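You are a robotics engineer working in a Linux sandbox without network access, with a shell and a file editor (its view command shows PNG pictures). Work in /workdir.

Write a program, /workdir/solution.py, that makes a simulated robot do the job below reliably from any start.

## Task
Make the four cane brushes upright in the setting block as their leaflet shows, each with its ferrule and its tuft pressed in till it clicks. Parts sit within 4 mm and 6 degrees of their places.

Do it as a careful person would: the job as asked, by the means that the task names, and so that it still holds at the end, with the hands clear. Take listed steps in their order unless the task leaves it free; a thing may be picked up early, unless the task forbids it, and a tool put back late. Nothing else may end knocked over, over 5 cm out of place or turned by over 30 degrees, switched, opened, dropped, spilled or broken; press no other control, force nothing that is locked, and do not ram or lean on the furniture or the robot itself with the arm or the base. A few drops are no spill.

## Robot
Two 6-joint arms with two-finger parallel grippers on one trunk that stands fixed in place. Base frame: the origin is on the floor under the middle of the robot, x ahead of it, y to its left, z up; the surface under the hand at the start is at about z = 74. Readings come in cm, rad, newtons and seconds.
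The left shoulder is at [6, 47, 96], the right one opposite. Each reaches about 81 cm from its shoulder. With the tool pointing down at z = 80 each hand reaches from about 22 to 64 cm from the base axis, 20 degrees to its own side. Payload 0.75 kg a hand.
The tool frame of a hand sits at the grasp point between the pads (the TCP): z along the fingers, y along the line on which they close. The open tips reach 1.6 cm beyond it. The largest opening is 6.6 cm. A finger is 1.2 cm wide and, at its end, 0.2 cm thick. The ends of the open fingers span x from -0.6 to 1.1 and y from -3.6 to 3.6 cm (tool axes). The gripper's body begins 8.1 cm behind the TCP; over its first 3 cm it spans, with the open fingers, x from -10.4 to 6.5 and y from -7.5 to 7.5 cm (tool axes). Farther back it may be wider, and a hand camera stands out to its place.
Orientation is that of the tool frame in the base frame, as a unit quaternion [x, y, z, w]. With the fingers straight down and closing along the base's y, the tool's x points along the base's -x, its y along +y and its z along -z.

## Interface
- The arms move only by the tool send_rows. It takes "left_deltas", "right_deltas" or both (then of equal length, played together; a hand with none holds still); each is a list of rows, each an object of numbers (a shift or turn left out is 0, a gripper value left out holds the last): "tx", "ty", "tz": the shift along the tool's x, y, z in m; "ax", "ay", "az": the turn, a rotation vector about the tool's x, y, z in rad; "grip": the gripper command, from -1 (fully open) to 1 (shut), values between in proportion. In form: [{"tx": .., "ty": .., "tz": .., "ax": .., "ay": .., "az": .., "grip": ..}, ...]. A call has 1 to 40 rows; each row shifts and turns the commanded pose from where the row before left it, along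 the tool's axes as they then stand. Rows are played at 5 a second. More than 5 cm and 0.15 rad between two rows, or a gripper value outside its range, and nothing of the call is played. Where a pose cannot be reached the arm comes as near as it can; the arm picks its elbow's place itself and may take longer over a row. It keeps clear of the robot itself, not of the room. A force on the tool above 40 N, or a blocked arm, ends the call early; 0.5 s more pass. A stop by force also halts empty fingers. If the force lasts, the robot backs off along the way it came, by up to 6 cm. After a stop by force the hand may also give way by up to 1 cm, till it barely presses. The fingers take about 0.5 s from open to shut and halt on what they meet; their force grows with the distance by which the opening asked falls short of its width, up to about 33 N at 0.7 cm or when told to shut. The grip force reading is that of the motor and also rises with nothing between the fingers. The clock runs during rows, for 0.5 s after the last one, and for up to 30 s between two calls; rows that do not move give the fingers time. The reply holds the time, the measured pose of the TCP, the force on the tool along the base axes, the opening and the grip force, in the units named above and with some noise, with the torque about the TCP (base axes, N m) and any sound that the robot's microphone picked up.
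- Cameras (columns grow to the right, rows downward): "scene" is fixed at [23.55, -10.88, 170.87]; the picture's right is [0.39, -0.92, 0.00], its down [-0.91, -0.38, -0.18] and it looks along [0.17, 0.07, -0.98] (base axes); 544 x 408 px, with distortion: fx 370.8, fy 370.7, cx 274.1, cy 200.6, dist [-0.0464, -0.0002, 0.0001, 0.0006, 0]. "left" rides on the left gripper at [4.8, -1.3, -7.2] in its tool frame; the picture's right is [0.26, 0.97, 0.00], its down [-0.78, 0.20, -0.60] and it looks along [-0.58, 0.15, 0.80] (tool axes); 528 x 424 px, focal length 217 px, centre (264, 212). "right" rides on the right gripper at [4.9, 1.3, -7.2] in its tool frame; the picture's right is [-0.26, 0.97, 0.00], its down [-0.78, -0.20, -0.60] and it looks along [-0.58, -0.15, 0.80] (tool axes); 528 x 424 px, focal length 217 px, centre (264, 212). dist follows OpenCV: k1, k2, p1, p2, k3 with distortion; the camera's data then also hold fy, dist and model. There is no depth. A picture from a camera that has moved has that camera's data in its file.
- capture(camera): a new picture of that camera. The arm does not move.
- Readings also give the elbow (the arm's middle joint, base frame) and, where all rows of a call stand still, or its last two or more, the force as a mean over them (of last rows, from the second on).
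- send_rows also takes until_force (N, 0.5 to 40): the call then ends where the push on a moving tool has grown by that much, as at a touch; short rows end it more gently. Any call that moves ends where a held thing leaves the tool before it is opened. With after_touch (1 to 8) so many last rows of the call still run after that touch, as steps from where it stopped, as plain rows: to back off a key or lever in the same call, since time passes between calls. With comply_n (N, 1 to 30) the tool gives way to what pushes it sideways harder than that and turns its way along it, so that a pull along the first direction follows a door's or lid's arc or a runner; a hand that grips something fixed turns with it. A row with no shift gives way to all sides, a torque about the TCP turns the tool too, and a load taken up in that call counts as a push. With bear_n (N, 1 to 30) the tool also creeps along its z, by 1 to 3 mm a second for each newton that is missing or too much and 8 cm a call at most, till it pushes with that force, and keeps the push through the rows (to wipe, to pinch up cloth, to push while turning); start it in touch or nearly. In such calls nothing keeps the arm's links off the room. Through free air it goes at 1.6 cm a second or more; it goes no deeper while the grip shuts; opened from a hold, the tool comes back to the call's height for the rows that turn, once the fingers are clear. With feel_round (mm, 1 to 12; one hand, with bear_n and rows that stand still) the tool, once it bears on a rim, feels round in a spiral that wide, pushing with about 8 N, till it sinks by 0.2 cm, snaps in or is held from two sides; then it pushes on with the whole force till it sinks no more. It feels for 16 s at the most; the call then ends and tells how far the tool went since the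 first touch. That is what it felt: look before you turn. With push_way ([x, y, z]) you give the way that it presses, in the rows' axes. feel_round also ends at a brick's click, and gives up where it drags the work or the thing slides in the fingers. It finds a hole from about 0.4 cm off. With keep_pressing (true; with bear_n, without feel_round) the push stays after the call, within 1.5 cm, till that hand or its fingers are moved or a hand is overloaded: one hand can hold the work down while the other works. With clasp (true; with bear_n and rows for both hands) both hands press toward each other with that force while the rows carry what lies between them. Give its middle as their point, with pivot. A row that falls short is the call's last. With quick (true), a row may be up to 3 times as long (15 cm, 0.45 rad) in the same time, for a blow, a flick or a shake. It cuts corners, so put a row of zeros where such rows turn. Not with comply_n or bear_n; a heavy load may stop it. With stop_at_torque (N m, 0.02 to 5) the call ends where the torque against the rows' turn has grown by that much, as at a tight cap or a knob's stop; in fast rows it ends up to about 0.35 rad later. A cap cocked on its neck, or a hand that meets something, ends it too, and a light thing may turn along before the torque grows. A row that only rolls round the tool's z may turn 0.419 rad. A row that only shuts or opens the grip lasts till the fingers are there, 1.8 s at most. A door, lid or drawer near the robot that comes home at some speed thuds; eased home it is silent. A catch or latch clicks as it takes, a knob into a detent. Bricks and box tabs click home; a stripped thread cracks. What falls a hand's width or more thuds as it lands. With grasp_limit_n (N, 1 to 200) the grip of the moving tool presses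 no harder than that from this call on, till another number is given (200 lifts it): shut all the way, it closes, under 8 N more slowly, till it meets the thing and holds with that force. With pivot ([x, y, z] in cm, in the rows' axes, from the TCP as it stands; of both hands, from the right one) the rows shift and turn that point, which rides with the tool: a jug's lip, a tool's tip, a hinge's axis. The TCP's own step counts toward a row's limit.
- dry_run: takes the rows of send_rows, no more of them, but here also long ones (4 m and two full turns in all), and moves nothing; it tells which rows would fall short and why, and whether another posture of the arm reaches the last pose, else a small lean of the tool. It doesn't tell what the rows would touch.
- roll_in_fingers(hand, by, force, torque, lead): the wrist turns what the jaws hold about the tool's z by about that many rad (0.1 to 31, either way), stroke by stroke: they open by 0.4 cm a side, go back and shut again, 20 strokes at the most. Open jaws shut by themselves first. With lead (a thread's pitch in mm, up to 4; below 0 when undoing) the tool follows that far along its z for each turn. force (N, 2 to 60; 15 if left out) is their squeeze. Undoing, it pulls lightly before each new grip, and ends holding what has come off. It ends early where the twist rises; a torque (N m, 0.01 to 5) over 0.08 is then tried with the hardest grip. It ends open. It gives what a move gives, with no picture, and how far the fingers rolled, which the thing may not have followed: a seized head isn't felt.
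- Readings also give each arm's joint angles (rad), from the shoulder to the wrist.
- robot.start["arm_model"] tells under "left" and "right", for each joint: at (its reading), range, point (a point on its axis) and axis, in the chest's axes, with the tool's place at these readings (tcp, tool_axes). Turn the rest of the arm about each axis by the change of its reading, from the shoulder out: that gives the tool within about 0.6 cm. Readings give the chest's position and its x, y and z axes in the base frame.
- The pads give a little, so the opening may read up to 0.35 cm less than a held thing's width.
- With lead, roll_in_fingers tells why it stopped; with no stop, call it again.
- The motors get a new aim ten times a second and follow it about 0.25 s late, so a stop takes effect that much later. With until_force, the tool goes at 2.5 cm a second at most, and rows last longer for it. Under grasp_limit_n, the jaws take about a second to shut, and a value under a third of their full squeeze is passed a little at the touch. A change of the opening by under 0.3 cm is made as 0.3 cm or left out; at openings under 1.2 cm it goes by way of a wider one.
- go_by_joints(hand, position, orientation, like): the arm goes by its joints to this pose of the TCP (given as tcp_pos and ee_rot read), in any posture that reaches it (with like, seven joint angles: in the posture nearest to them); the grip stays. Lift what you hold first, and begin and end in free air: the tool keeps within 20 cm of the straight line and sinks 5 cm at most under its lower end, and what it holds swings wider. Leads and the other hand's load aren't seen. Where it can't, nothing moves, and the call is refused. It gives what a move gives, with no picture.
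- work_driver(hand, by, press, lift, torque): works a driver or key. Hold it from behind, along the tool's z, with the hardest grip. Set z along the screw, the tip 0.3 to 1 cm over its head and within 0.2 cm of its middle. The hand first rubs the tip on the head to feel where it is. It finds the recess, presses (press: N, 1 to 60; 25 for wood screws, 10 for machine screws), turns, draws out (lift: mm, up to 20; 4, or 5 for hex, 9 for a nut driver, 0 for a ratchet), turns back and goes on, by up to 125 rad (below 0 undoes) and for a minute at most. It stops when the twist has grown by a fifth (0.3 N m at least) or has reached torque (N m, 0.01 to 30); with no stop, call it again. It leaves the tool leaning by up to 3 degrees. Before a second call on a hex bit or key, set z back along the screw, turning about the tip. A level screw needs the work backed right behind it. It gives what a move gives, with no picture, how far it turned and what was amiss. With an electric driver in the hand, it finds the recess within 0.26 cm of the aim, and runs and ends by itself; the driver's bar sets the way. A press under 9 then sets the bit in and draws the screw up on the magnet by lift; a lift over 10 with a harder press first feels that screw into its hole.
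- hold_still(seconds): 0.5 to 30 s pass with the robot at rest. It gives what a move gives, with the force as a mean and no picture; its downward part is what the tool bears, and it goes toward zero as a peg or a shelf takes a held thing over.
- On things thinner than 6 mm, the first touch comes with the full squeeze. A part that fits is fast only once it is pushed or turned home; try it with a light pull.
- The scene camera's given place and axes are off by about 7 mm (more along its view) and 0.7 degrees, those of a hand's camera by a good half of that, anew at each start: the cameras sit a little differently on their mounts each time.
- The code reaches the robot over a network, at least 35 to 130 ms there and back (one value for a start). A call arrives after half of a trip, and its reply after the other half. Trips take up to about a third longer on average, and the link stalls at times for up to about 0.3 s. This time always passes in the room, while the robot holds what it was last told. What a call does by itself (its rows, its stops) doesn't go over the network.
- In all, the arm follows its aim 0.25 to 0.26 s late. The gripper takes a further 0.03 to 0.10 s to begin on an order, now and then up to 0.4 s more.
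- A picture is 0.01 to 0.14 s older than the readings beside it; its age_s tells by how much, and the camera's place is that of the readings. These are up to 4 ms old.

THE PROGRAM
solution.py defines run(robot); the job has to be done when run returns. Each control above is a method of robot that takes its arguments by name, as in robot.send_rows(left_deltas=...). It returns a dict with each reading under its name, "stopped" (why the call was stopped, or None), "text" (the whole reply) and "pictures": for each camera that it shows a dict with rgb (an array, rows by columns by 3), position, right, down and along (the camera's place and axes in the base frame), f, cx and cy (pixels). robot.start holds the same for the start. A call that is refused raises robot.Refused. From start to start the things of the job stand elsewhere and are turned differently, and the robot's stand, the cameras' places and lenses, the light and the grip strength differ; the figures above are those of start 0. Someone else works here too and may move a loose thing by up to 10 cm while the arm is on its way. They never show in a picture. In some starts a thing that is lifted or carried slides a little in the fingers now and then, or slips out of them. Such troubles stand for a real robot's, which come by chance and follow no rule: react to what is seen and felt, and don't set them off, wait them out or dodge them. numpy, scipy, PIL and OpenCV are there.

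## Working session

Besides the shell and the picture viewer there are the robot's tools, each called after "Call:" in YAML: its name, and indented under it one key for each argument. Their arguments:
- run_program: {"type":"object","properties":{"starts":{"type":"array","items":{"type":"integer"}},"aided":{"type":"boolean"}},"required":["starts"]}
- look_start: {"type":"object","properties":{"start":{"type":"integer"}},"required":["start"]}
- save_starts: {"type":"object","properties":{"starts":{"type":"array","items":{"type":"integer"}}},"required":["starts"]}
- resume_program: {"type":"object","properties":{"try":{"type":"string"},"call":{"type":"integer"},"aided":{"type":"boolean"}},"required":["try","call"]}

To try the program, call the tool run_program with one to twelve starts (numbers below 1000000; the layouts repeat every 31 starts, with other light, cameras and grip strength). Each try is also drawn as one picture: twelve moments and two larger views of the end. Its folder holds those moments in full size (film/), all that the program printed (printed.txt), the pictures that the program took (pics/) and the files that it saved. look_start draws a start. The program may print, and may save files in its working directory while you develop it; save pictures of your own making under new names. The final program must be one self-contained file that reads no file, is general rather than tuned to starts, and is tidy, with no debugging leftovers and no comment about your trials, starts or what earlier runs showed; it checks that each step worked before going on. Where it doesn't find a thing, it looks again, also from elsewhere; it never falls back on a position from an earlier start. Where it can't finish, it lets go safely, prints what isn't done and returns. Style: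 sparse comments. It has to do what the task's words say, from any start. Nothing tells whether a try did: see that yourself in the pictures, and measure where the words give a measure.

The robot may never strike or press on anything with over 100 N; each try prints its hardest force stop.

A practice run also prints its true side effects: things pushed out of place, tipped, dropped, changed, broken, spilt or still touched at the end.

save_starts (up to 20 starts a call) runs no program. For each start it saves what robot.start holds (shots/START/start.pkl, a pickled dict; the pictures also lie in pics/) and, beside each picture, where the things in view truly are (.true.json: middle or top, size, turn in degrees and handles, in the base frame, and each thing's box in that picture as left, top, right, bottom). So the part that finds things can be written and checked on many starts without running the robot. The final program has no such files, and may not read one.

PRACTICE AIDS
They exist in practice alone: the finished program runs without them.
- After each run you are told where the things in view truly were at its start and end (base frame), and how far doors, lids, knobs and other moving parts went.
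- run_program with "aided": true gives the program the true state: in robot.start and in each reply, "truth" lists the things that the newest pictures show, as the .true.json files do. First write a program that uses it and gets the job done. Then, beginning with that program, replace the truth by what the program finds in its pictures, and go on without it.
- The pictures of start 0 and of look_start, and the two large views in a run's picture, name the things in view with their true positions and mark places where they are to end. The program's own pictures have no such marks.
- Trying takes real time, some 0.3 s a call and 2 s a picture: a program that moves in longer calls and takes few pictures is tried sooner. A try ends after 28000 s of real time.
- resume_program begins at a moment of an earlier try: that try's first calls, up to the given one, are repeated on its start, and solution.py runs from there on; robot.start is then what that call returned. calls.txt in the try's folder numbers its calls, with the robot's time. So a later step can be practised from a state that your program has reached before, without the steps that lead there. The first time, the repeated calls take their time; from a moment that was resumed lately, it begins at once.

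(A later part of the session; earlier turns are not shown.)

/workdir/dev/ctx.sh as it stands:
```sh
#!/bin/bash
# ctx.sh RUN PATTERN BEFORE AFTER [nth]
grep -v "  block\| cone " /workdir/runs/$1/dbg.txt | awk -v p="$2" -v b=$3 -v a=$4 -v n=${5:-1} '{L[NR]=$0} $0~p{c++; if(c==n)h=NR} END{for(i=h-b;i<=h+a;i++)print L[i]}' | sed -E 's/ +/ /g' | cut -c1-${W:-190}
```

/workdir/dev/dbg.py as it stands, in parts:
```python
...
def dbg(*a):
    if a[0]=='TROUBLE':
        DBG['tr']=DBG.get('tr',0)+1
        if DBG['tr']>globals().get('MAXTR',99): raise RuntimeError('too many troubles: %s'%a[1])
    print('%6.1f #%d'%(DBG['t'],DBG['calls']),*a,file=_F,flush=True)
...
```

Call:
run_program:
  starts: [80,82,83,90,87,85,76,79]
  aided: true

```text
start 80: the program ran to its end; ended at 1645 s after 1066 calls; force stops 0; side effects: none; picture: runs/033_start80/film.png
truly, at the start (base frame, cm): red-bound cane middle [60.2, 15.6, 75.5], turned -176.0 degrees; copper ferrule middle [47.7, 7.1, 74.9], turned -125.0 degrees; blue-bound cane middle [51.0, 15.1, 75.5], turned -176.0 degrees; copper ferrule middle [44.4, -13.9, 74.9], turned -97.0 degrees; black-bound cane middle [64.8, 15.8, 75.5], turned -176.0 degrees; copper ferrule middle [53.7, -3.6, 74.9], turned -95.0 degrees; white-bound cane middle [55.6, 15.4, 75.5], turned -176.0 degrees; copper ferrule middle [49.0, -19.7, 74.9], turned -100.0 degrees; flax tuft middle [52.3, -32.0, 79.0], turned -112.0 degrees; iris leaf tuft middle [42.6, -28.1, 79.0], turned -112.0 degrees; pine needle tuft middle [57.1, -34.0, 79.0], turned -112.0 degrees; coconut fibre tuft middle [47.5, -30.0, 79.0], turned -112.0 degrees; cane rest middle [57.7, 15.5, 74.6], turned -87.0 degrees; tuft holder middle [49.9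, -31.0, 75.1], turned -112.0 degrees
truly, at the end (base frame, cm): red-bound cane middle [60.7, 1.0, 79.7], turned -132.0 degrees; copper ferrule middle [60.6, -4.9, 83.9], turned -143.0 degrees; blue-bound cane middle [60.7, -5.0, 79.7], turned -146.0 degrees; copper ferrule middle [60.7, 1.0, 83.9], turned -95.0 degrees; black-bound cane middle [60.7, -11.0, 79.7], turned -100.0 degrees; copper ferrule middle [60.7, -17.0, 83.9], turned -172.0 degrees; white-bound cane middle [60.7, -17.0, 79.7], turned -52.0 degrees; copper ferrule middle [60.7, -11.0, 83.9], turned -59.0 degrees; flax tuft middle [60.7, 1.0, 87.7], turned -87.0 degrees; iris leaf tuft middle [60.7, -5.0, 87.7], turned -82.0 degrees; pine needle tuft middle [60.7, -11.0, 87.7], turned -96.0 degrees; coconut fibre tuft middle [60.7, -17.0, 87.7], turned -54.0 degrees; tuft holder middle [48.9, -31.1, 75.1], turned -111.0 degrees; black thumb nut middle [45.2, -46.1, 74.8], turned -90.0 degrees; black thumb nut middle [50.8, -46.1, 74.8], turned -90.0 degrees; black thumb nut middle [45.2, -51.5, 74.8], turned -90.0 degrees
Trouble with the white brush: the ferrule does not go in as it was held.
All four brushes are made.

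start 82: the program ran to its end; ended at 1853 s after 1197 calls; force stops 0; side effects: none; picture: runs/033_start82/film.png
truly, at the start (base frame, cm): red-bound cane middle [52.0, 12.2, 75.5], turned -160.0 degrees; copper ferrule middle [47.5, -0.7, 74.9], turned -90.0 degrees; blue-bound cane middle [43.3, 9.2, 75.5], turned -160.0 degrees; copper ferrule middle [48.3, -6.3, 74.9], turned -93.0 degrees; black-bound cane middle [56.4, 13.7, 75.5], turned -160.0 degrees; copper ferrule middle [50.3, -12.5, 74.9], turned -78.0 degrees; white-bound cane middle [47.7, 10.7, 75.5], turned -160.0 degrees; copper ferrule middle [42.8, -16.5, 74.9], turned -119.0 degrees; flax tuft middle [49.6, -28.5, 79.0], turned -123.0 degrees; iris leaf tuft middle [40.9, -22.8, 79.0], turned -123.0 degrees; pine needle tuft middle [53.9, -31.3, 79.0], turned -123.0 degrees; coconut fibre tuft middle [45.2, -25.7, 79.0], turned -123.0 degrees; tuft holder middle [47.4, -27.1, 75.1], turned -123.0 degrees; cane rest middle [49.6, 11.4, 74.6], turned -71.0 degrees; black thumb nut middle [45.2, -46.1, 74.8], turned -90.0 degrees; black thumb nut middle [50.8, -46.1, 74.8], turned -90.0 degrees
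truly, at the end (base frame, cm): red-bound cane middle [60.7, 1.0, 79.7], turned -121.0 degrees; copper ferrule middle [60.8, -4.9, 83.9], turned -98.0 degrees; blue-bound cane middle [60.7, -5.0, 79.7], turned -103.0 degrees; copper ferrule middle [60.7, -10.9, 83.9], turned -70.0 degrees; black-bound cane middle [60.7, -11.0, 79.7], turned -61.0 degrees; copper ferrule middle [60.7, -16.9, 83.9], turned -16.0 degrees; white-bound cane middle [60.7, -16.9, 79.7], turned -45.0 degrees; copper ferrule middle [60.7, 1.1, 83.9], turned -56.0 degrees; flax tuft middle [60.7, 1.0, 87.7], turned -89.0 degrees; iris leaf tuft middle [60.7, -5.0, 87.7], turned -91.0 degrees; pine needle tuft middle [60.7, -11.0, 87.7], turned -102.0 degrees; coconut fibre tuft middle [60.7, -16.9, 87.7], turned -59.0 degrees; tuft holder middle [47.2, -27.1, 75.1], turned -122.0 degrees; black thumb nut middle [45.2, -46.1, 74.8], turned -90.0 degrees; black thumb nut middle [50.8, -46.1, 74.8], turned -90.0 degrees; black thumb nut middle [45.2, -51.5, 74.8], turned -90.0 degrees
Trouble with the blue brush: the ferrule does not go in as it was held.
Trouble with the white brush: the ferrule does not go in as it was held.
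Trouble with the white brush: the ferrule does not go in as it was held.
All four brushes are made.

start 83: the program ran to its end; ended at 1648 s after 1089 calls; force stops 0; side effects: none; picture: runs/033_start83/film.png
truly, at the start (base frame, cm): red-bound cane middle [48.4, 13.4, 75.5], turned -154.0 degrees; copper ferrule middle [42.9, -8.1, 74.9], turned -98.0 degrees; blue-bound cane middle [40.0, 9.5, 75.5], turned -154.0 degrees; copper ferrule middle [53.0, -11.8, 74.9], turned -86.0 degrees; black-bound cane middle [52.5, 15.3, 75.5], turned -154.0 degrees; copper ferrule middle [50.4, -20.7, 74.9], turned -68.0 degrees; white-bound cane middle [44.2, 11.4, 75.5], turned -154.0 degrees; copper ferrule middle [44.6, -12.2, 74.9], turned -93.0 degrees; flax tuft middle [66.3, -27.8, 79.0], turned -77.0 degrees; iris leaf tuft middle [56.2, -30.2, 79.0], turned -77.0 degrees; pine needle tuft middle [71.3, -26.6, 79.0], turned -77.0 degrees; coconut fibre tuft middle [61.2, -29.0, 79.0], turned -77.0 degrees; cane rest middle [46.1, 12.3, 74.6], turned -65.0 degrees; black thumb nut middle [45.2, -46.1, 74.8], turned -90.0 degrees; black thumb nut middle [50.8, -46.1, 74.8], turned -90.0 degrees; tuft holder middle [63.7, -28.4, 75.1], turned -77.0 degrees
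truly, at the end (base frame, cm): red-bound cane middle [60.7, 1.0, 79.7], turned -102.0 degrees; copper ferrule middle [60.7, 1.0, 83.9], turned -86.0 degrees; blue-bound cane middle [60.7, -5.0, 79.7], turned -87.0 degrees; copper ferrule middle [60.7, -17.0, 83.9], turned -93.0 degrees; black-bound cane middle [60.7, -11.0, 79.7], turned -79.0 degrees; copper ferrule middle [60.7, -11.0, 83.9], turned -72.0 degrees; white-bound cane middle [60.7, -17.0, 79.7], turned -101.0 degrees; copper ferrule middle [60.7, -5.0, 83.9], turned -94.0 degrees; flax tuft middle [60.7, 1.0, 87.7], turned -122.0 degrees; iris leaf tuft middle [60.7, -5.0, 87.7], turned -76.0 degrees; pine needle tuft middle [60.7, -11.0, 87.7], turned -6.0 degrees; coconut fibre tuft middle [60.7, -17.0, 87.7], turned -60.0 degrees; black thumb nut middle [45.2, -46.1, 74.8], turned -90.0 degrees; black thumb nut middle [50.8, -46.1, 74.8], turned -90.0 degrees; black thumb nut middle [45.2, -51.5, 74.8], turned -90.0 degrees; black thumb nut middle [50.8, -51.5, 74.8], turned -90.0 degrees
Trouble with the black brush: the pine tuft has shifted in the fingers.
Trouble with the black brush: the pine tuft does not go in as it was held.
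Trouble with the black brush: the socket for the pine tuft is not to be seen.
All four brushes are made.

start 90: the program ran to its end; ended at 1616 s after 997 calls; force stops 0; side effects: none; picture: runs/033_start90/film.png
truly, at the start (base frame, cm): red-bound cane middle [48.5, 12.2, 75.5], turned -162.0 degrees; copper ferrule middle [60.0, 10.8, 74.9], turned -58.0 degrees; blue-bound cane middle [39.8, 9.5, 75.5], turned -162.0 degrees; copper ferrule middle [52.4, -4.7, 74.9], turned -101.0 degrees; black-bound cane middle [52.9, 13.6, 75.5], turned -162.0 degrees; copper ferrule middle [53.9, -20.7, 74.9], turned -128.0 degrees; white-bound cane middle [44.1, 10.9, 75.5], turned -162.0 degrees; copper ferrule middle [56.8, -25.2, 74.9], turned -90.0 degrees; flax tuft middle [61.5, -36.5, 79.0], turned -120.0 degrees; iris leaf tuft middle [52.5, -31.2, 79.0], turned -120.0 degrees; pine needle tuft middle [66.0, -39.1, 79.0], turned -120.0 degrees; coconut fibre tuft middle [57.0, -33.8, 79.0], turned -120.0 degrees; cane rest middle [46.1, 11.5, 74.6], turned -73.0 degrees; tuft holder middle [59.2, -35.2, 75.1], turned -120.0 degrees; black thumb nut middle [45.2, -46.1, 74.8], turned -90.0 degrees; black thumb nut middle [50.8, -46.1, 74.8], turned -90.0 degrees
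truly, at the end (base frame, cm): red-bound cane middle [60.7, 1.0, 79.7], turned -158.0 degrees; copper ferrule middle [60.6, -17.0, 83.9], turned -66.0 degrees; blue-bound cane middle [60.7, -5.0, 79.7], turned -89.0 degrees; copper ferrule middle [60.6, 1.1, 83.9], turned -81.0 degrees; black-bound cane middle [60.7, -11.0, 79.7], turned -96.0 degrees; copper ferrule middle [60.7, -4.9, 83.9], turned -125.0 degrees; white-bound cane middle [60.7, -17.0, 79.7], turned -95.0 degrees; copper ferrule middle [60.7, -11.0, 83.9], turned -70.0 degrees; flax tuft middle [60.7, 1.0, 87.7], turned -82.0 degrees; iris leaf tuft middle [60.7, -5.0, 87.7], turned -106.0 degrees; pine needle tuft middle [60.7, -11.0, 87.7], turned -98.0 degrees; coconut fibre tuft middle [60.7, -17.0, 87.7], turned -72.0 degrees; black thumb nut middle [45.2, -46.1, 74.8], turned -90.0 degrees; black thumb nut middle [50.8, -46.1, 74.8], turned -90.0 degrees; black thumb nut middle [45.2, -51.5, 74.8], turned -90.0 degrees; tuft holder middle [58.6, -35.3, 75.1], turned -120.0 degrees
Trouble with the white brush: the ferrule had to be moved first.
All four brushes are made.

start 87: the program ran to its end; ended at 1492 s after 946 calls; force stops 0; side effects: none; picture: runs/033_start87/film.png
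truly, at the start (base frame, cm): red-bound cane middle [55.3, 14.9, 75.5], turned 162.0 degrees; copper ferrule middle [49.3, 3.7, 74.9], turned -77.0 degrees; blue-bound cane middle [46.6, 17.8, 75.5], turned 162.0 degrees; copper ferrule middle [48.5, -4.8, 74.9], turned -69.0 degrees; black-bound cane middle [59.7, 13.5, 75.5], turned 162.0 degrees; copper ferrule middle [49.4, -21.1, 74.9], turned -64.0 degrees; white-bound cane middle [51.0, 16.4, 75.5], turned 162.0 degrees; copper ferrule middle [47.2, -16.4, 74.9], turned -58.0 degrees; flax tuft middle [52.3, -31.9, 79.0], turned -63.0 degrees; iris leaf tuft middle [43.1, -36.7, 79.0], turned -63.0 degrees; pine needle tuft middle [57.0, -29.6, 79.0], turned -63.0 degrees; coconut fibre tuft middle [47.7, -34.3, 79.0], turned -63.0 degrees; tuft holder middle [50.0, -33.1, 75.1], turned -63.0 degrees; black thumb nut middle [45.2, -46.1, 74.8], turned -90.0 degrees; black thumb nut middle [50.8, -46.1, 74.8], turned -90.0 degrees; cane rest middle [53.0, 15.7, 74.6], turned -108.0 degrees
truly, at the end (base frame, cm): red-bound cane middle [60.7, 1.1, 79.7], turned -168.0 degrees; copper ferrule middle [60.7, -10.9, 83.9], turned -100.0 degrees; blue-bound cane middle [60.7, -5.0, 79.7], turned -92.0 degrees; copper ferrule middle [60.7, -5.0, 83.9], turned -75.0 degrees; black-bound cane middle [60.7, -11.0, 79.7], turned -123.0 degrees; copper ferrule middle [60.7, -17.0, 83.9], turned -73.0 degrees; white-bound cane middle [60.7, -17.0, 79.7], turned -49.0 degrees; copper ferrule middle [60.7, 1.1, 83.9], turned -59.0 degrees; flax tuft middle [60.7, 1.1, 87.7], turned -25.0 degrees; iris leaf tuft middle [60.7, -5.0, 87.7], turned -87.0 degrees; pine needle tuft middle [60.7, -11.0, 87.7], turned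 -48.0 degrees; coconut fibre tuft middle [60.7, -17.0, 87.7], turned -55.0 degrees; tuft holder middle [49.7, -32.7, 75.1], turned -63.0 degrees; black thumb nut middle [45.2, -46.1, 74.8], turned -90.0 degrees; black thumb nut middle [50.8, -46.1, 74.8], turned -90.0 degrees; black thumb nut middle [45.2, -51.5, 74.8], turned -90.0 degrees
All four brushes are made.

start 85: the program ran to its end; ended at 4020 s after 1964 calls; force stops 2, the hardest at 47 N; side effects: none; picture: runs/033_start85/film.png
truly, at the start (base frame, cm): red-bound cane middle [56.4, 17.9, 75.5], turned 162.0 degrees; copper ferrule middle [44.2, -12.5, 74.9], turned -113.0 degrees; blue-bound cane middle [47.7, 20.9, 75.5], turned 162.0 degrees; copper ferrule middle [54.3, -13.4, 74.9], turned -94.0 degrees; black-bound cane middle [60.8, 16.4, 75.5], turned 162.0 degrees; copper ferrule middle [50.3, -5.1, 74.9], turned -84.0 degrees; white-bound cane middle [52.1, 19.4, 75.5], turned 162.0 degrees; copper ferrule middle [49.5, -12.9, 74.9], turned -121.0 degrees; flax tuft middle [51.3, -32.6, 79.0], turned -104.0 degrees; iris leaf tuft middle [41.2, -30.0, 79.0], turned -104.0 degrees; pine needle tuft middle [56.3, -33.9, 79.0], turned -104.0 degrees; coconut fibre tuft middle [46.2, -31.3, 79.0], turned -104.0 degrees; cane rest middle [54.0, 18.7, 74.6], turned -109.0 degrees; tuft holder middle [48.8, -32.0, 75.1], turned -104.0 degrees; black thumb nut middle [45.2, -46.1, 74.8], turned -90.0 degrees; black thumb nut middle [45.2, -51.5, 74.8], turned -90.0 degrees
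truly, at the end (base frame, cm): red-bound cane middle [60.7, 1.0, 79.7], turned -166.0 degrees; copper ferrule middle [44.2, -12.5, 74.9], turned -113.0 degrees; blue-bound cane middle [47.0, 20.6, 75.6], turned 159.0 degrees; copper ferrule middle [54.3, -13.4, 74.9], turned -94.0 degrees; black-bound cane middle [60.7, -11.0, 79.7], turned -98.0 degrees; copper ferrule middle [50.3, -5.1, 74.9], turned -84.0 degrees; white-bound cane middle [51.3, 18.4, 75.5], turned 160.0 degrees; copper ferrule middle [49.5, -12.9, 74.9], turned -121.0 degrees; flax tuft middle [51.3, -32.6, 79.0], turned -104.0 degrees; iris leaf tuft middle [41.2, -30.0, 79.0], turned -104.0 degrees; pine needle tuft middle [56.3, -33.9, 79.0], turned -104.0 degrees; coconut fibre tuft middle [46.2, -31.3, 79.0], turned -104.0 degrees; cane rest middle [53.7, 18.6, 74.6], turned -110.0 degrees; tuft holder middle [48.8, -32.0, 75.1], turned -104.0 degrees; black thumb nut middle [45.2, -46.1, 74.8], turned -90.0 degrees; black thumb nut middle [50.8, -46.1, 74.8], turned -90.0 degrees
Trouble with the blue brush: no blue cane is to be found.
Trouble with the blue brush: no blue cane is to be found.
Trouble with the blue brush: no blue cane is to be found.
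Trouble with the blue brush: no blue cane is to be found.
Trouble with the blue brush: no blue cane is to be found.
Trouble with the blue brush: no blue cane is to be found.
Trouble with the blue brush: no blue cane is to be found.
Trouble with the blue brush: no blue cane is to be found.
Trouble with the blue brush: no blue cane is to be found.
Trouble with the blue brush: no blue cane is to be found.
Trouble with the black brush: no black cane is to be found.
Trouble with the white brush: the left arm stopped in row 3 (left hand): the force on the tool passed its limit at 40 N (the readings are from after the stop); the commanded pose is now the measured one.
Trouble with the white brush: no white cane is to be found.
Trouble with the white brush: the fingers have missed the white cane.
Trouble with the white brush: the left arm stopped in row 7 (left hand): the force on the tool passed its limit at 47 N (the readings are from after the stop); the commanded pose is now the measured one.
Trouble with the white brush: no white cane is to be found.
Trouble with the white brush: no white cane is to be found.
CRASH RuntimeError('too many troubles: no white cane is to be found')

start 76: the program ran to its end; ended at 905 s after 571 calls; force stops 0; side effects: ferrule is still touched; picture: runs/033_start76/film.png
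truly, at the start (base frame, cm): red-bound cane middle [54.5, 16.0, 75.5], turned -152.0 degrees; copper ferrule middle [45.1, 1.4, 74.9], turned -59.0 degrees; blue-bound cane middle [46.4, 11.8, 75.5], turned -152.0 degrees; copper ferrule middle [53.1, 2.3, 74.9], turned -129.0 degrees; black-bound cane middle [58.6, 18.2, 75.5], turned -152.0 degrees; copper ferrule middle [48.2, -10.8, 74.9], turned -90.0 degrees; white-bound cane middle [50.5, 13.9, 75.5], turned -152.0 degrees; copper ferrule middle [48.6, -15.2, 74.9], turned -100.0 degrees; flax tuft middle [59.9, -27.0, 79.0], turned -99.0 degrees; iris leaf tuft middle [49.6, -25.4, 79.0], turned -99.0 degrees; pine needle tuft middle [65.0, -27.8, 79.0], turned -99.0 degrees; coconut fibre tuft middle [54.7, -26.2, 79.0], turned -99.0 degrees; cane rest middle [52.3, 14.9, 74.6], turned -62.0 degrees; tuft holder middle [57.3, -26.6, 75.1], turned -99.0 degrees
truly, at the end (base frame, cm): red-bound cane middle [60.7, 1.0, 79.7], turned -147.0 degrees; copper ferrule middle [36.4, -5.7, 74.9], turned 30.0 degrees; blue-bound cane middle [60.7, -5.0, 79.7], turned -87.0 degrees; copper ferrule middle [53.1, 2.3, 74.9], turned -129.0 degrees; black-bound cane middle [60.7, -11.0, 79.7], turned -88.0 degrees; copper ferrule middle [48.2, -10.8, 74.9], turned -90.0 degrees; white-bound cane middle [60.7, -17.0, 79.7], turned -94.0 degrees; copper ferrule middle [34.5, -34.2, 97.1], turned 126.0 degrees; flax tuft middle [59.9, -27.0, 79.0], turned -99.0 degrees; iris leaf tuft middle [49.6, -25.4, 79.0], turned -99.0 degrees; pine needle tuft middle [65.0, -27.8, 79.0], turned -99.0 degrees; coconut fibre tuft middle [54.7, -26.2, 79.0], turned -99.0 degrees; black thumb nut middle [45.2, -46.1, 74.8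], turned -90.0 degrees; black thumb nut middle [50.8, -46.1, 74.8], turned -90.0 degrees; black thumb nut middle [45.2, -51.5, 74.8], turned -90.0 degrees; tuft holder middle [57.3, -26.6, 75.1], turned -99.0 degrees
Trouble with the red brush: laid down for practice.
Trouble with the red brush: the ferrule has shifted in the fingers.
Trouble with the red brush: no place to put the ferrule down.
Trouble with the red brush: no place to put the ferrule down.
Trouble with the red brush: no place to put the ferrule down.
Trouble with the red brush: no place to put the ferrule down.
Trouble with the red brush: no place to put the ferrule down.
Trouble with the red brush: no place to put the ferrule down.
Trouble with the red brush: no place to put the ferrule down.
Trouble with the red brush: no place to put the ferrule down.
Trouble with the blue brush: no place to put the ferrule down.
Trouble with the blue brush: no place to put the ferrule down.
Trouble with the blue brush: no place to put the ferrule down.
Trouble with the blue brush: no place to put the ferrule down.
Trouble with the blue brush: no place to put the ferrule down.
Trouble with the blue brush: no place to put the ferrule down.
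Trouble with the blue brush: no place to put the ferrule down.
CRASH RuntimeError('too many troubles: no place to put the ferrule down')

start 79: the program ran to its end; ended at 2489 s after 1534 calls; force stops 0; side effects: none; picture: runs/033_start79/film.png
truly, at the start (base frame, cm): red-bound cane middle [52.8, 11.7, 75.5], turned -170.0 degrees; copper ferrule middle [50.2, -0.3, 74.9], turned -69.0 degrees; blue-bound cane middle [43.8, 10.2, 75.5], turned -170.0 degrees; copper ferrule middle [51.4, -7.0, 74.9], turned -113.0 degrees; black-bound cane middle [57.4, 12.5, 75.5], turned -170.0 degrees; copper ferrule middle [54.1, -21.6, 74.9], turned -72.0 degrees; white-bound cane middle [48.3, 11.0, 75.5], turned -170.0 degrees; copper ferrule middle [51.6, -15.3, 74.9], turned -107.0 degrees; flax tuft middle [55.4, -33.6, 79.0], turned -107.0 degrees; iris leaf tuft middle [45.5, -30.5, 79.0], turned -107.0 degrees; pine needle tuft middle [60.4, -35.1, 79.0], turned -107.0 degrees; coconut fibre tuft middle [50.5, -32.0, 79.0], turned -107.0 degrees; cane rest middle [50.4, 11.3, 74.6], turned -81.0 degrees; tuft holder middle [52.9, -32.8, 75.1], turned -107.0 degrees
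truly, at the end (base frame, cm): red-bound cane middle [60.7, 1.0, 79.7], turned -107.0 degrees; copper ferrule middle [60.7, 1.0, 83.9], turned -17.0 degrees; blue-bound cane middle [60.7, -5.0, 79.7], turned -115.0 degrees; copper ferrule middle [60.7, -5.0, 83.9], turned -115.0 degrees; black-bound cane middle [60.7, -11.0, 79.7], turned -78.0 degrees; copper ferrule middle [60.7, -17.0, 83.9], turned -39.0 degrees; white-bound cane middle [60.7, -17.0, 79.7], turned -79.0 degrees; copper ferrule middle [60.7, -10.9, 83.9], turned 134.0 degrees; flax tuft middle [60.7, 1.0, 87.7], turned -96.0 degrees; iris leaf tuft middle [60.7, -5.0, 87.7], turned -84.0 degrees; pine needle tuft middle [60.7, -11.0, 87.7], turned -106.0 degrees; coconut fibre tuft middle [60.7, -17.0, 87.7], turned -59.0 degrees; black thumb nut middle [45.2, -46.1, 74.8], turned -90.0 degrees; tuft holder middle [52.6, -32.9, 75.1], turned -107.0 degrees; black thumb nut middle [50.8, -46.1, 74.8], turned -90.0 degrees; black thumb nut middle [45.2, -51.5, 74.8], turned -90.0 degrees
Trouble with the red brush: laid down for practice.
Trouble with the black brush: laid down for practice.
Trouble with the black brush: the ferrule does not go in as it was held.
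Trouble with the red brush: laid down for practice.
Trouble with the black brush: laid down for practice.
All four brushes are made.
```

```bash
cd /workdir; python3 dev/stat.py 033; grep "mount\|find fixture\|found cane\|examined.*cane" runs/033_start85/dbg.txt | sed -E 's/ +/ /g' | cut -c1-200 | head -32
```

```text
start76: c+ c+ c+ c+ f!----!!!!!!!!! f!!!!!!
start79: cp c+ c+ c+ f!+ fp f!-----------!-+ f+ t+ t+ t!+ t!+
start80: cp c+ c+ c+ f+ f+ f+ f!-+ tp t+ tp t+
start82: c+ cp c+ c+ f+ f!+ f+ f!!-----+ t+ t+ t+ t+
start83: c+ c+ c+ c+ f+ f+ f+ f+ t+ t-+ t+ t+!!!+
start85: c+ c!!!!!!!!!! c!+ c!!!!!
start87: c+ c+ c+ c+ f+ f+ f+ f+ t+ t+ t+ t+
start90: c+ c+ c+ c+ f+ f+ fp f!+ t+ t+ t+ t+
cane presence [0.34 0.38 0.41 0.45 0.46] dz [-0.05 -0.03  0.03  0.04  0.04  0.08]
ferrule presence [0.82 0.83 0.84 0.85 0.85] dz [-0.08 -0.06  0.02  0.02  0.02  0.04]
tuft presence [0.59 0.59 0.68 0.72 0.75] dz [-0.22 -0.2   0.08  0.09  0.09  0.1 ]
{'redcane': [0.39, 0.51, 0.76], 'bluecane': [0.39, 0.39, 0.39], 'blackcane': [0.35, 0.36, 0.37], 'whitecane': [0.4, 0.4, 0.42], 'ferrule': [0.69, 0.71, 0.74], 'iristuft': [0.69, 0.7, 0.7], 'coconuttuft': [0.59, 0.63, 0.66], 'flaxtuft': [0.64, 0.73, 0.74], 'pinetuft': [0.69, 0.74, 0.81]}
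check [0.12 0.13 0.14 0.18 0.34 0.7 ]
 2.6 #3 find fixture [0.24 0.24 0.19 0.24 0.19 0.18 0.21 0.23] 70.79588460696749 [66.34 -7.71 77.02] 0.05707175966749121
 2.6 #3 find fixture [0.91 0.91 0.92 0.91 0.92 0.92 0.92 0.92] 101.00368350028373 [67.63 -9.89 75.96] 1.905370041297172
 13.2 #6 find fixture [0.74 0.74 0.74 0.74 0.75 0.74 0.75 0.74] 222.44986789733974 [59.8 -8.3 77.29] 0.23182962987320768
 13.2 #6 find fixture [0.92 0.92 0.92 0.91 0.82 0.92 0.92 0.92] 101.51287236443193 [67.62 -9.9 75.97] 1.9107829110290675
 23.6 #8 mount [ 0.01 -0.19 0.03] [130. 121. 108.]
 25.2 #10 mount [-0.11 0.01 0.24] [114. 111. 106.]
 71.3 #38 found cane red [(0.51, '[53.5 12.38 75.5 ]/[19.5 70.5 -0.1]', '<[56.4, 17.9, 75.5] 162 90>')]
 71.3 #38 found cane blue [(0.49, '[43.39 16.17 74.98]/[38.1 51.9 -0.1]', '<[47.7, 20.9, 75.5] 162 90>')]
 71.3 #38 found cane black [(0.55, '[61.29 20.97 75.27]/[-17.3 -72.6 0.9]', '<[60.8, 16.4, 75.5] 162 90>')]
 71.3 #38 found cane white [(0.51, '[52.43 14.18 75.48]/[-71.8 18.2 0.2]', '<[47.7, 20.9, 75.5] 162 90>')]
 98.3 #44 examined red cane [0.39 0.38 0.29] [53.5 12.38 75.5 ]/[19.5 70.5 -0.1] [57.12 13.27 75.27]/[-21.7 68.3 1.3] <[56.4, 17.9, 75.5] 162 90>
 144.2 #72 found cane red [(0.5, '[53.63 12.33 75.45]/[18.3 71.7 -0. ]', '<[56.4, 17.9, 75.5] 162 90>')]
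 144.2 #72 found cane blue [(0.49, '[48.34 25.43 75.64]/[-20. -69.9 -1.5]', '<[47.7, 20.9, 75.5] 162 90>')]
 144.2 #72 found cane black [(0.53, '[61.27 20.79 75.39]/[-18.8 -71.2 0.9]', '<[60.8, 16.4, 75.5] 162 90>')]
 144.2 #72 found cane white [(0.52, '[52.46 13.94 74.54]/[-70.9 19.1 -0.1]', '<[47.7, 20.9, 75.5] 162 90>')]
 168.5 #78 examined red cane [0.51 0.37 0.31 0.25] [53.63 12.33 75.45]/[18.3 71.7 -0. ] [56.86 22.42 75.27]/[-17.1 -72.9 1.1] <[56.4, 17.9, 75.5] 162 90>
 313.1 #175 examined blue cane [0.41 0.32 0.31 0.3 0.28 0.26] [48.34 25.43 75.64]/[-20. -69.9 -1.5] [45.57 25.81 75.18]/[ 15.1 -74.9 0.3] <[47.8, 20.9, 75.6] 162 90>
 361.1 #203 found cane red []
 361.1 #203 found cane blue [(0.49, '[48.56 25.37 75.55]/[-21.1 -68.8 -1.6]', '<[47.8, 20.9, 75.6] 162 90>')]
 361.1 #203 found cane black [(0.55, '[61.32 20.92 75.38]/[-16.4 -73.6 0.7]', '<[60.9, 16.4, 75.6] 162 90>')]
 361.1 #203 found cane white [(0.47, '[44.06 17.15 74.68]/[ 69.5 -20.5 0.1]', '<[52.2, 19.4, 75.6] 162 90>')]
 384.4 #209 examined blue cane [0.41 0.34 0.32 0.3 0.26] [48.56 25.37 75.55]/[-21.1 -68.8 -1.6] [45.53 25.82 75.13]/[ 15.3 -74.7 0.5] <[47.8, 20.9, 75.6] 162 90>
 469.9 #260 found cane red []
 469.9 #260 found cane blue [(0.51, '[48.26 25.42 75.67]/[-18.9 -71. -1.4]', '<[47.8, 20.9, 75.6] 162 90>')]
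 469.9 #260 found cane black [(0.61, '[61.38 20.95 75.43]/[-17.1 -72.9 0. ]', '<[60.9, 16.4, 75.6] 162 90>')]
 469.9 #260 found cane white [(0.52, '[42.67 17.49 75.05]/[ 70.3 -19.7 0.5]', '<[47.8, 20.9, 75.6] 162 90>')]
 505.2 #266 examined blue cane [0.4 0.33 0.31 0.3 0.28 0.27] [48.26 25.42 75.67]/[-18.9 -71. -1.4] [45.68 25.83 75.06]/[ 14.5 -75.5 0.1] <[47.8, 20.9, 75.6] 162 90>
 522.9 #275 examined blue cane [0.41 0.35 0.35 0.31 0.3 0.28 0.27] [48.26 25.42 75.67]/[-18.9 -71. -1.4] [45.55 25.86 75.2 ]/[ 15.2 -74.8 -0.4] <[47.8, 20.9, 75.6] 162 90>
 574.0 #305 found cane red []
 574.0 #305 found cane blue [(0.51, '[48.09 25.44 75.76]/[-14.5 -75.5 -0.8]', '<[47.8, 20.9, 75.6] 162 90>')]
 574.0 #305 found cane black [(0.55, '[61.37 20.9 75.26]/[-17. -72.9 1.7]', '<[60.9, 16.4, 75.6] 162 90>')]
 574.0 #305 found cane white [(0.51, '[42.55 17.46 75.02]/[ 70.8 -19.2 -0.9]', '<[47.8, 20.9, 75.6] 162 90>')]
```

```bash
cd /workdir && grep -h " mount " runs/03[23]_start*/dbg.txt | sed -E 's/.*\] \[/[/' | paste - - | tr '\n' ' '; python3 - <<'E'
import cv2,numpy as np
ims=[cv2.imread('/workdir/runs/033_start85/v%04d.png'%i)[::-1,::-1] for i in (8,10,175)]
cv2.imwrite('/workdir/v/m.png',np.hstack(ims))
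E
```

```text
[161. 158. 148.]	[134. 132. 122.] [215. 204. 187.]	[158. 156. 146.] [170. 166. 150.]	[123. 120. 105.] [172. 165. 153.]	[164. 159. 148.] [162. 160. 150.]	[161. 157. 139.] [153. 150. 134.]	[146. 144. 127.] [124. 123. 116.]	[165. 162. 148.] [183. 187. 174.]	[177. 179. 164.] [186. 178. 163.]	[174. 170. 158.] [163. 159. 147.]	[187. 178. 163.] [158. 142. 122.]	[125. 120. 108.] [149. 143. 127.]	[135. 124. 106.] [194. 183. 164.]	[154. 151. 142.] [130. 121. 108.]	[114. 111. 106.] [148. 145. 132.]	[157. 161. 152.] [153. 152. 142.]	[153. 147. 139.] 
```

View /workdir/v/m.png

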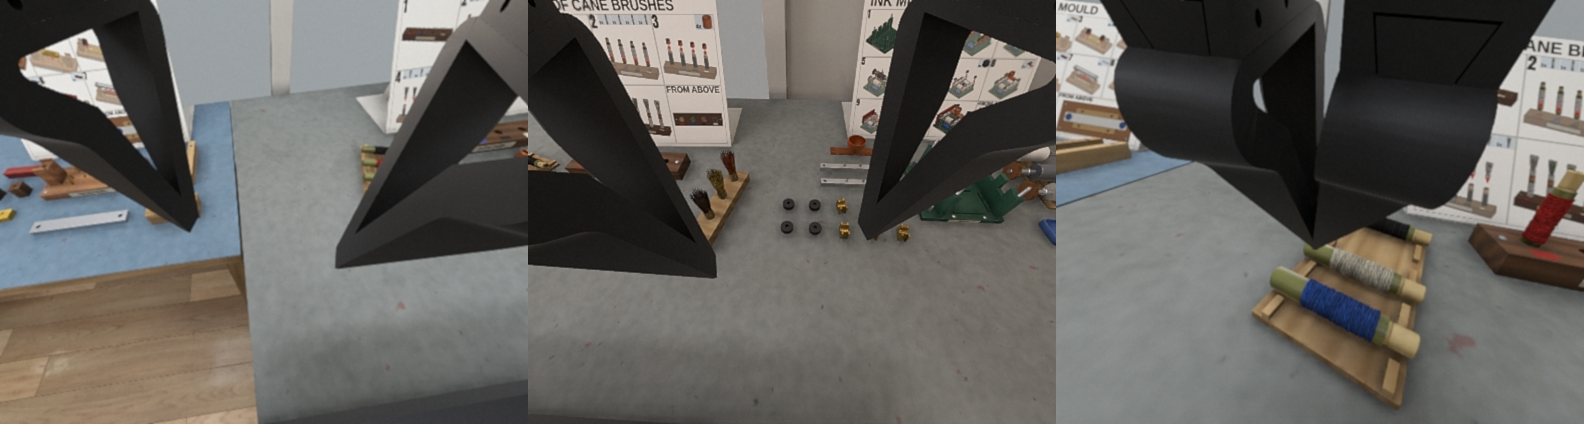

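```bash
cd /workdir && python3 - <<'E'
import pickle,glob,cv2,numpy as np
ims=[]
for d in sorted(glob.glob('runs/03[23]_start*')):
    L=[l for l in open(d+'/dbg.txt') if ' mount ' in l]; i=int(L[0].split()[1][1:]); im=cv2.imread(d+'/v%04d.png'%i)[...,::-1]; p=im[20:150,150:-150].astype(float)
    def ch(p): r,g,b=np.log(np.median(p.reshape(-1,3),0)+15); return '%.2f %.3f %.3f'%((r+g+b)/3-5.1,r-g,(r+g)/2-b)
    print(d[5:],i,ch(p),'|',ch(p[:,:76]),'|',ch(p[:,-76:])); ims.append(cv2.resize(im[::-1,::-1,::-1],None,fx=.36,fy=.36,interpolation=cv2.INTER_AREA))
cv2.imwrite('v/m.png',np.vstack([np.hstack(ims[:8]),np.hstack(ims[8:16])]))
E
for r in 80 82; do W=170 dev/ctx.sh 033_start$r "TROUBLE" 7 0; echo; done
```

```text
032_start12 5 0.04 0.017 0.068 | -0.06 0.013 0.072 | 0.09 0.022 0.073
032_start15 5 0.28 0.049 0.105 | 0.25 0.051 0.109 | 0.29 0.049 0.099
032_start20 5 0.07 0.022 0.103 | 0.06 0.017 0.103 | 0.09 0.016 0.099
032_start29 5 0.08 0.038 0.088 | 0.03 0.034 0.089 | 0.13 0.031 0.086
032_start49 5 0.05 0.011 0.065 | -0.00 0.006 0.065 | 0.07 0.006 0.066
032_start52 5 -0.02 0.018 0.111 | -0.07 0.019 0.123 | 0.00 0.012 0.111
032_start56 5 -0.19 0.007 0.056 | -0.24 0.015 0.062 | -0.15 0.007 0.061
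032_start59 5 0.18 -0.020 0.057 | 0.14 -0.026 0.062 | 0.20 -0.020 0.060
033_start76 5 0.15 0.041 0.101 | 0.11 0.047 0.108 | 0.17 0.040 0.099
033_start79 5 0.04 0.023 0.083 | 0.03 0.023 0.084 | 0.05 0.022 0.082
033_start80 5 -0.06 0.097 0.185 | -0.11 0.095 0.191 | -0.03 0.100 0.183
033_start82 5 -0.06 0.037 0.125 | -0.10 0.039 0.138 | -0.02 0.036 0.127
033_start83 5 0.17 0.054 0.128 | 0.14 0.056 0.133 | 0.19 0.058 0.128
033_start85 8 -0.20 0.064 0.133 | -0.21 -0.015 0.008 | -0.24 0.150 0.260
033_start87 5 -0.05 0.019 0.094 | -0.09 0.019 0.098 | -0.01 0.018 0.097
033_start90 5 -0.00 0.006 0.065 | -0.04 0.006 0.068 | 0.04 0.006 0.062
 980.4 #629 examined ferrule [0.97] [54.49 -1.93 74.1 ]/[-1. 0.2 88.9] [54.47 -2.01 74.09]/[-0.5 -0.5 89.3] <[53.7, -3.6, 74.9] -95 0>
 980.4 #629 take right ferrule 4.2 (40, 9, 3.8, array([ 0.88, 0.99, 1.15, -0.85, 0.59, 1.33]))
 989.3 #633 part ferrule sup 0.78 n 36 [0.54 1. ] [-0.2 0.1 -0. -0.3 -0.2 -0. ] [54.35 -2.07 74.09]/[-0.4 -0.4 89.4] <[53.7, -3.6, 74.9] -95 0>
 993.5 #637 part ferrule sup 0.74 n 67 [0.72 1. ] [-0.2 -0.1 -0. 0.1 -0.1 -1.1] [54.51 -2.07 73.93]/[-0.6 -0.4 89.3] <[53.7, -3.6, 74.9] -95 0>
 997.0 #640 part ferrule sup 0.73 n 100 [0.64 1. ] [-0.1 -0.2 -0. -0.1 -0.1 -0.6] [54.43 -2.07 74.01]/[-0.6 -0.5 89.2] <[53.7, -3.6, 74.9] -95 0>
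 999.7 #642 gap 1.73 [-0.06 -0.01 1.04]
1002.2 #644 held ferrule 0 0.79 [0.51 0.83] [ 1.02 -0.03 1.79] s 0.99 [54.08 -2.57 78.09]/[-0.1 0. 89.9] <[53.4, -4.1, 79.0] -97 1>
1018.9 #654 TROUBLE the ferrule does not go in as it was held

 756.2 #490 examined ferrule [0.92 0.18] [48.29 0.54 74.23]/[-0.7 0.7 89. ] [48.3 0.69 74. ]/[ 0.6 1.2 88.6] <[47.5, -0.7, 74.9] -90 0>
 756.2 #490 take right ferrule 4.2 (55, 15, 3.8, array([ 1.02, 0.94, 1.42, 1.58, -0.58, -1.06]))
 765.9 #494 part ferrule sup 0.76 n 35 [0.78 1. ] [ 0.5 0.1 -0. 0.1 -0.1 -0.5] [48.32 0.66 73.93]/[ 0.7 0.9 88.8] <[47.5, -0.7, 74.9] -90 0>
 769.8 #498 part ferrule sup 0.77 n 70 [0.74 1. ] [ 1. 0.5 -0. 0.1 -0.1 -0.5] [48.31 0.67 73.93]/[ 0.9 0.7 88.9] <[47.5, -0.7, 74.9] -90 0>
 772.8 #501 part ferrule sup 0.67 n 92 [0.56 1. ] [ 1.3 -0.6 -0. 0. -0.1 -0.4] [48.3 0.67 73.95]/[ 0.3 0.5 89.5] <[47.5, -0.7, 74.9] -90 0>
 775.5 #503 gap 1.74 [-0.07 -0.02 1.12]
 778.1 #505 held ferrule 0 0.71 [0.42 0.78] [ 1.17 -0.03 1.6 ] s 0.96 [48.37 0.4 77.98]/[ 0.8 1.3 88.5] <[47.5, -1.0, 78.9] -91 1>
 794.5 #515 TROUBLE the ferrule does not go in as it was held
```

View /workdir/v/m.png

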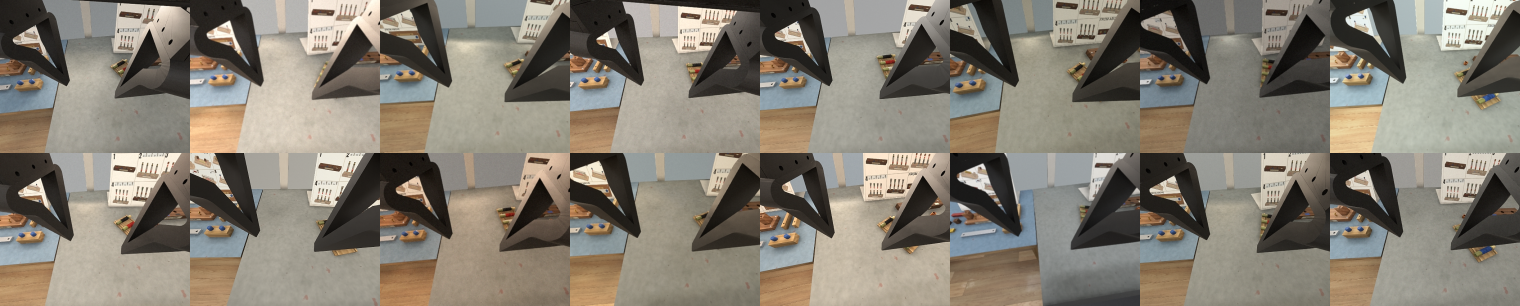

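```bash
cd /workdir && grep "find fixture" runs/033_start8[02]/dbg.txt | cut -c1-170; grep -h "take right ferrule\|held ferrule.*\] s\|place \|TROUBLE\|=====" runs/033_start82/dbg.txt | sed -n '/===== ferrule/,/===== tuft/p' | awk '/take/{k=2} /place|TROUBLE|=====|take/{print; next} k==2{print; k=0}' | sed -E 's/ +/ /g' | cut -c1-150; echo; W=190 dev/ctx.sh 033_start76 "laid down" 0 44 | grep -v "socket"
```

```text
runs/033_start80/dbg.txt:   2.9 #3 find fixture [0.72 0.71 0.71 0.71 0.72 0.71 0.71 0.71] 214.13051241989507 [61.39 -6.54 77.18] -0.5265769536549801
runs/033_start80/dbg.txt:   2.9 #3 find fixture [0.89 0.89 0.89 0.89 0.36 0.89 0.9  0.89] 66.36849037497194 [ 71.07 -13.65  75.26] -10.85729151963839
runs/033_start82/dbg.txt:   2.7 #3 find fixture [0.76 0.76 0.76 0.76 0.76 0.76 0.76 0.76] 226.36320555096285 [61.46 -6.6  78.06] -0.05132971389284243
runs/033_start82/dbg.txt:   2.7 #3 find fixture [0.87 0.87 0.87 0.87 0.87 0.87 0.87 0.87] 92.68969959001126 [ 73.34 -13.4   76.35] -3.95031581414316
 654.1 #422 ===== ferrule red
 668.8 #429 take right ferrule 6.0 (55, -47, 3.8, array([ 1.03, 0.98, 1.34, -0.93, 1.36, 2.39]))
 694.2 #446 held ferrule 0 0.71 [0.6 0.89] [ 1.41 -0.02 1.74] s 1.24 [ 43.49 -15.12 77.83]/[-0.2 0.2 89.7] <[42.8, -16.5, 78.8] -120 0>
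 694.2 #446 place 3.418971006107367 16.080090265645854 [ 0.84 1.04 0.79 -0.85 0.62 1.13]
 746.0 #484 ===== ferrule blue
 756.2 #490 take right ferrule 4.2 (55, 15, 3.8, array([ 1.02, 0.94, 1.42, 1.58, -0.58, -1.06]))
 778.1 #505 held ferrule 0 0.71 [0.42 0.78] [ 1.17 -0.03 1.6 ] s 0.96 [48.37 0.4 77.98]/[ 0.8 1.3 88.5] <[47.5, -1.0, 78.9] -91 1>
 794.5 #515 TROUBLE the ferrule does not go in as it was held
 811.0 #524 take right ferrule 3.7 (55, 24, 3.8, array([ 1.14, 0.72, 1.97, 1.07, -0.66, -0.45]))
 830.9 #539 held ferrule 0 0.70 [0.64 0.83] [ 1.35 -0.04 1.79] s 1.21 [37.47 -4.29 78.07]/[ 0.2 0.2 89.7] <[36.6, -5.8, 79.0] -82 1>
 830.9 #539 place 2.635113109023493 7.838488391734925 [ 0.81 0.9 1.07 2.08 -0.61 -1.69]
 888.7 #579 ===== ferrule black
 899.6 #585 take right ferrule 4.0 (35, 0, 3.8, array([ 0.93, 0.88, 1.34, -0.8 , 0.7 , 1.53]))
 924.2 #601 held ferrule 0 0.89 [0.44 0.83] [ 1.08 -0.02 1.82] s 1.06 [48.92 -4.97 77.98]/[ 0.4 0.5 89.3] <[48.1, -6.4, 78.9] -94 1>
 924.2 #601 place 3.6560229131931266 25.109272237766536 [ 0.61 0.79 1.11 -0.17 0.64 0.33]
 985.5 #641 ===== ferrule white
 996.7 #647 take right ferrule 4.6 (40, -31, 3.8, array([ 0.9 , 0.97, 1.2 , -0.82, 1.06, 1.94]))
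1033.7 #673 held ferrule 1 0.93 [0.3 0.78] [ 1.06 -0.02 1.77] s 1.00 [ 51.12 -10.85 77.94]/[ 0.1 0.1 89.9] <[50.5, -12.3, 78.8] -78 1>
1049.5 #683 TROUBLE the ferrule does not go in as it was held
1063.4 #692 take right ferrule 4.2 (50, 16, 3.8, array([ 1.16, 0.72, 1.87, 1.46, -0.63, -0.72]))
1085.3 #707 held ferrule 0 0.77 [0.5 0.72] [ 1.05 -0.02 1.78] s 0.98 [37.57 -4.72 78.02]/[ 0.5 0.6 89.2] <[36.7, -6.1, 78.9] -70 0>
1100.5 #717 TROUBLE the ferrule does not go in as it was held
1118.1 #726 take right ferrule 4.1 (50, 15, 3.8, array([ 1.17, 0.72, 1.87, 1.46, -0.64, -0.73]))
1140.0 #741 held ferrule 0 0.76 [0.63 0.89] [ 1.38 -0.01 1.88] s 1.30 [37.44 -4.69 78.13]/[ 0.4 0.8 89.1] <[36.6, -6.1, 79.1] -70 0>
1140.0 #741 place 2.6119670662658887 71.28297440525861 [ 0.29 0.78 1.26 1.03 0.82 -1.56]
1361.9 #887 ===== tuft blue

 654.9 #413 TROUBLE laid down for practice
 673.3 #422 examined ferrule [0.69 0.64] [37.79 -5.91 75.04]/[-28.1 56.3 17. ] [ 48.53 -14.05 74.79]/[-70.5 19.5 0.2] <[36.4, -5.7, 74.9] 30 90>
 673.3 #422 take right ferrule 5.8 (65, -18, 3.8, array([ 0.82, 0.78, 1.49, -0.57, 0.82, -1.64]))
 682.1 #426 part ferrule sup 0.27 n 12 [0.55 1. ] [-0.1 -0.2 -0.7 4.1 -1.1 0. ] [ 50.14 -14.54 74.79]/[-68.9 21.1 0.1] <[48.6, -15.2, 74.9] -100 0>
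 686.6 #430 part ferrule sup 0.30 n 27 [0.65 1. ] [ 0.1 0.2 0.1 3.9 -1. -0.2] [ 50.08 -14.45 74.76]/[-70.8 19.2 0.4] <[48.6, -15.2, 74.9] -100 0>
 689.9 #433 part ferrule sup 0.28 n 38 [0.54 1. ] [-0.1 -0.2 -1.4 4. -1. 0.1] [ 50.09 -14.52 74.81]/[-67.4 22.6 0.1] <[48.6, -15.2, 74.9] -100 0>
 692.7 #435 gap 1.74 [ 0.3 -0.11 1.24]
 695.3 #437 held ferrule 2 0.22 [0.07 0.78] [1.51 0.03 1.86] s 1.35 [ 50.03 -14.46 79.13]/[-67.2 22.8 0.2] <[48.6, -15.1, 79.2] -99 2>
 695.3 #437 place 2.599474875410264 15.26433207734185 [ 0.86 1.03 0.92 1.79 -0.52 -1.64]
 709.3 #443 held ferrule 0 0.23 [0.09 0.78] [1.49 0.01 1.83] s 1.32 [60.96 0.35 89.72]/[ 4.9 -31.5 58.1] <[60.5, -1.2, 90.5] 90 84>
 713.9 #447 held ferrule 1 0.23 [0.09 0.83] [1.46 0.01 1.83] s 1.29 [61.14 1.05 87.47]/[ 4.2 -32.2 57.5] <[60.6, -0.4, 88.3] 90 85>
 717.0 #450 held ferrule 0 0.28 [0.16 0.83] [1.46 0. 1.82] s 1.29 [60.97 1.38 85.45]/[ 4.4 -32.1 57.5] <[60.5, -0.1, 86.3] 90 85>
 732.8 #460 ENTRY ferrule 32 [0. 0. 0.] 6,0,10/9 17,-10,22/31 21,-12,29/57 -23,44,36/59 -26,35,42/53 -16,10,60/53 -15,9,96/57 P [-0.26 0.51 -0.02] D 0.02 11.7 <[60.2, 1.5, 85.7] 106 90> <[60
 739.4 #464 held ferrule 1 0.37 [0.16 0.72] [1.31 0.01 1.76] s 1.12 [61. 0.36 89.73]/[ 4.7 -32. 57.5] <[60.5, -1.1, 90.4] 90 85>
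 743.8 #468 held ferrule 1 0.36 [0.08 0.5 ] [1.05 0.01 1.65] s 0.85 [61.23 0.81 87.44]/[ 4.3 -32. 57.6] <[60.7, -0.5, 87.9] 90 85>
 746.8 #471 held ferrule 0 0.31 [0.07 0.5 ] [1.07 0.01 1.65] s 0.86 [61.09 1.44 85.7 ]/[ 4.4 -32.1 57.5] <[60.6, 0.2, 86.2] 90 85>
 762.6 #481 ENTRY ferrule 32 [0. 0. 0.] 17,-1,45/44 20,-15,57/55 14,-16,64/55 10,-7,70/57 1,2,83/56 -13,25,103/53 -36,51,132/51 P [-0.38 0.73 0.4 ] D -0.40 11.0 <[60.2, 1.8, 85.7] 105 91> <[
 769.3 #485 held ferrule 0 0.38 [0.06 0.5 ] [1.09 0.01 1.66] s 0.89 [60.69 0.44 89.54]/[ 4.6 -31.7 57.9] <[60.2, -0.9, 90.0] 90 86>
 773.7 #489 held ferrule 0 0.31 [0.08 0.5 ] [1.1 0.01 1.67] s 0.90 [61.09 0.86 87.25]/[ 4.1 -31.7 57.9] <[60.6, -0.4, 87.8] 90 86>
 776.6 #492 held ferrule 0 0.37 [0.06 0.5 ] [1.11 0.01 1.67] s 0.90 [60.94 1.34 85.7 ]/[ 4.1 -31.8 57.9] <[60.4, 0.0, 86.2] 90 86>
 792.8 #502 ENTRY ferrule 32 [-0.19 -0.05 0. ] 21,0,40/38 16,-14,52/55 9,-16,59/55 11,-5,67/58 -42,52,75/52 -43,43,92/51 -46,47,124/54 P [-0.81 0.76 0.18] D -0.18 11.4 <[59.7, 1.7, 85.6] 105
 799.4 #506 held ferrule 0 0.42 [0.04 0.56] [1.15 0. 1.69] s 0.95 [61.11 0.25 89.77]/[ 4.7 -31.4 58.2] <[60.6, -1.2, 90.3] 90 90>
 803.8 #510 held ferrule 0 0.29 [0.04 0.56] [1.15 0. 1.69] s 0.95 [61.3 0.76 87.39]/[ 4.2 -31.9 57.8] <[60.8, -0.6, 88.0] 89 90>
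 806.8 #513 held ferrule 0 0.29 [0. 0.56] [1.15 0. 1.69] s 0.95 [61.18 1.22 85.65]/[ 4.4 -31.9 57.7] <[60.7, -0.2, 86.2] 90 90>
 822.8 #523 ENTRY ferrule 32 [ 0.05 -0.19 0. ] 4,-2,22/22 22,-6,36/55 14,-12,40/54 14,-13,51/61 19,-6,68/60 -35,32,90/56 -42,46,120/52 P [-0.42 0.52 0.28] D -0.28 11.3 <[60.1, 1.5, 85.7] 104
 829.4 #527 held ferrule 0 0.33 [0.01 0.5 ] [ 1.12 -0. 1.67] s 0.91 [61.19 0.46 89.82]/[ 4.7 -31.2 58.4] <[60.7, -0.8, 90.1] 91 86>
 833.2 #531 held ferrule 2 0.21 [0.06 0.72] [1.34 0. 1.77] s 1.16 [61.42 1.22 87.17]/[ 4.1 -31.8 57.9] <[60.9, -0.1, 87.7] 91 87>
 836.0 #534 held ferrule 0 0.18 [0.03 0.61] [1.29 0.01 1.75] s 1.10 [61.44 1.5 85.79]/[ 4.2 -31.8 57.9] <[60.9, 0.2, 86.2] 91 87>
 836.0 #534 SWUNG 0.76 [0.07 1. ] [ 0.1 2.63 -0.19 -0.01 -0.41 -0.49] [60.12 1.22 86.3 ]/[85.2 0.9 -4.7]
 836.0 #534 TROUBLE the ferrule has shifted in the fingers
 840.5 #537 TROUBLE no place to put the ferrule down
```

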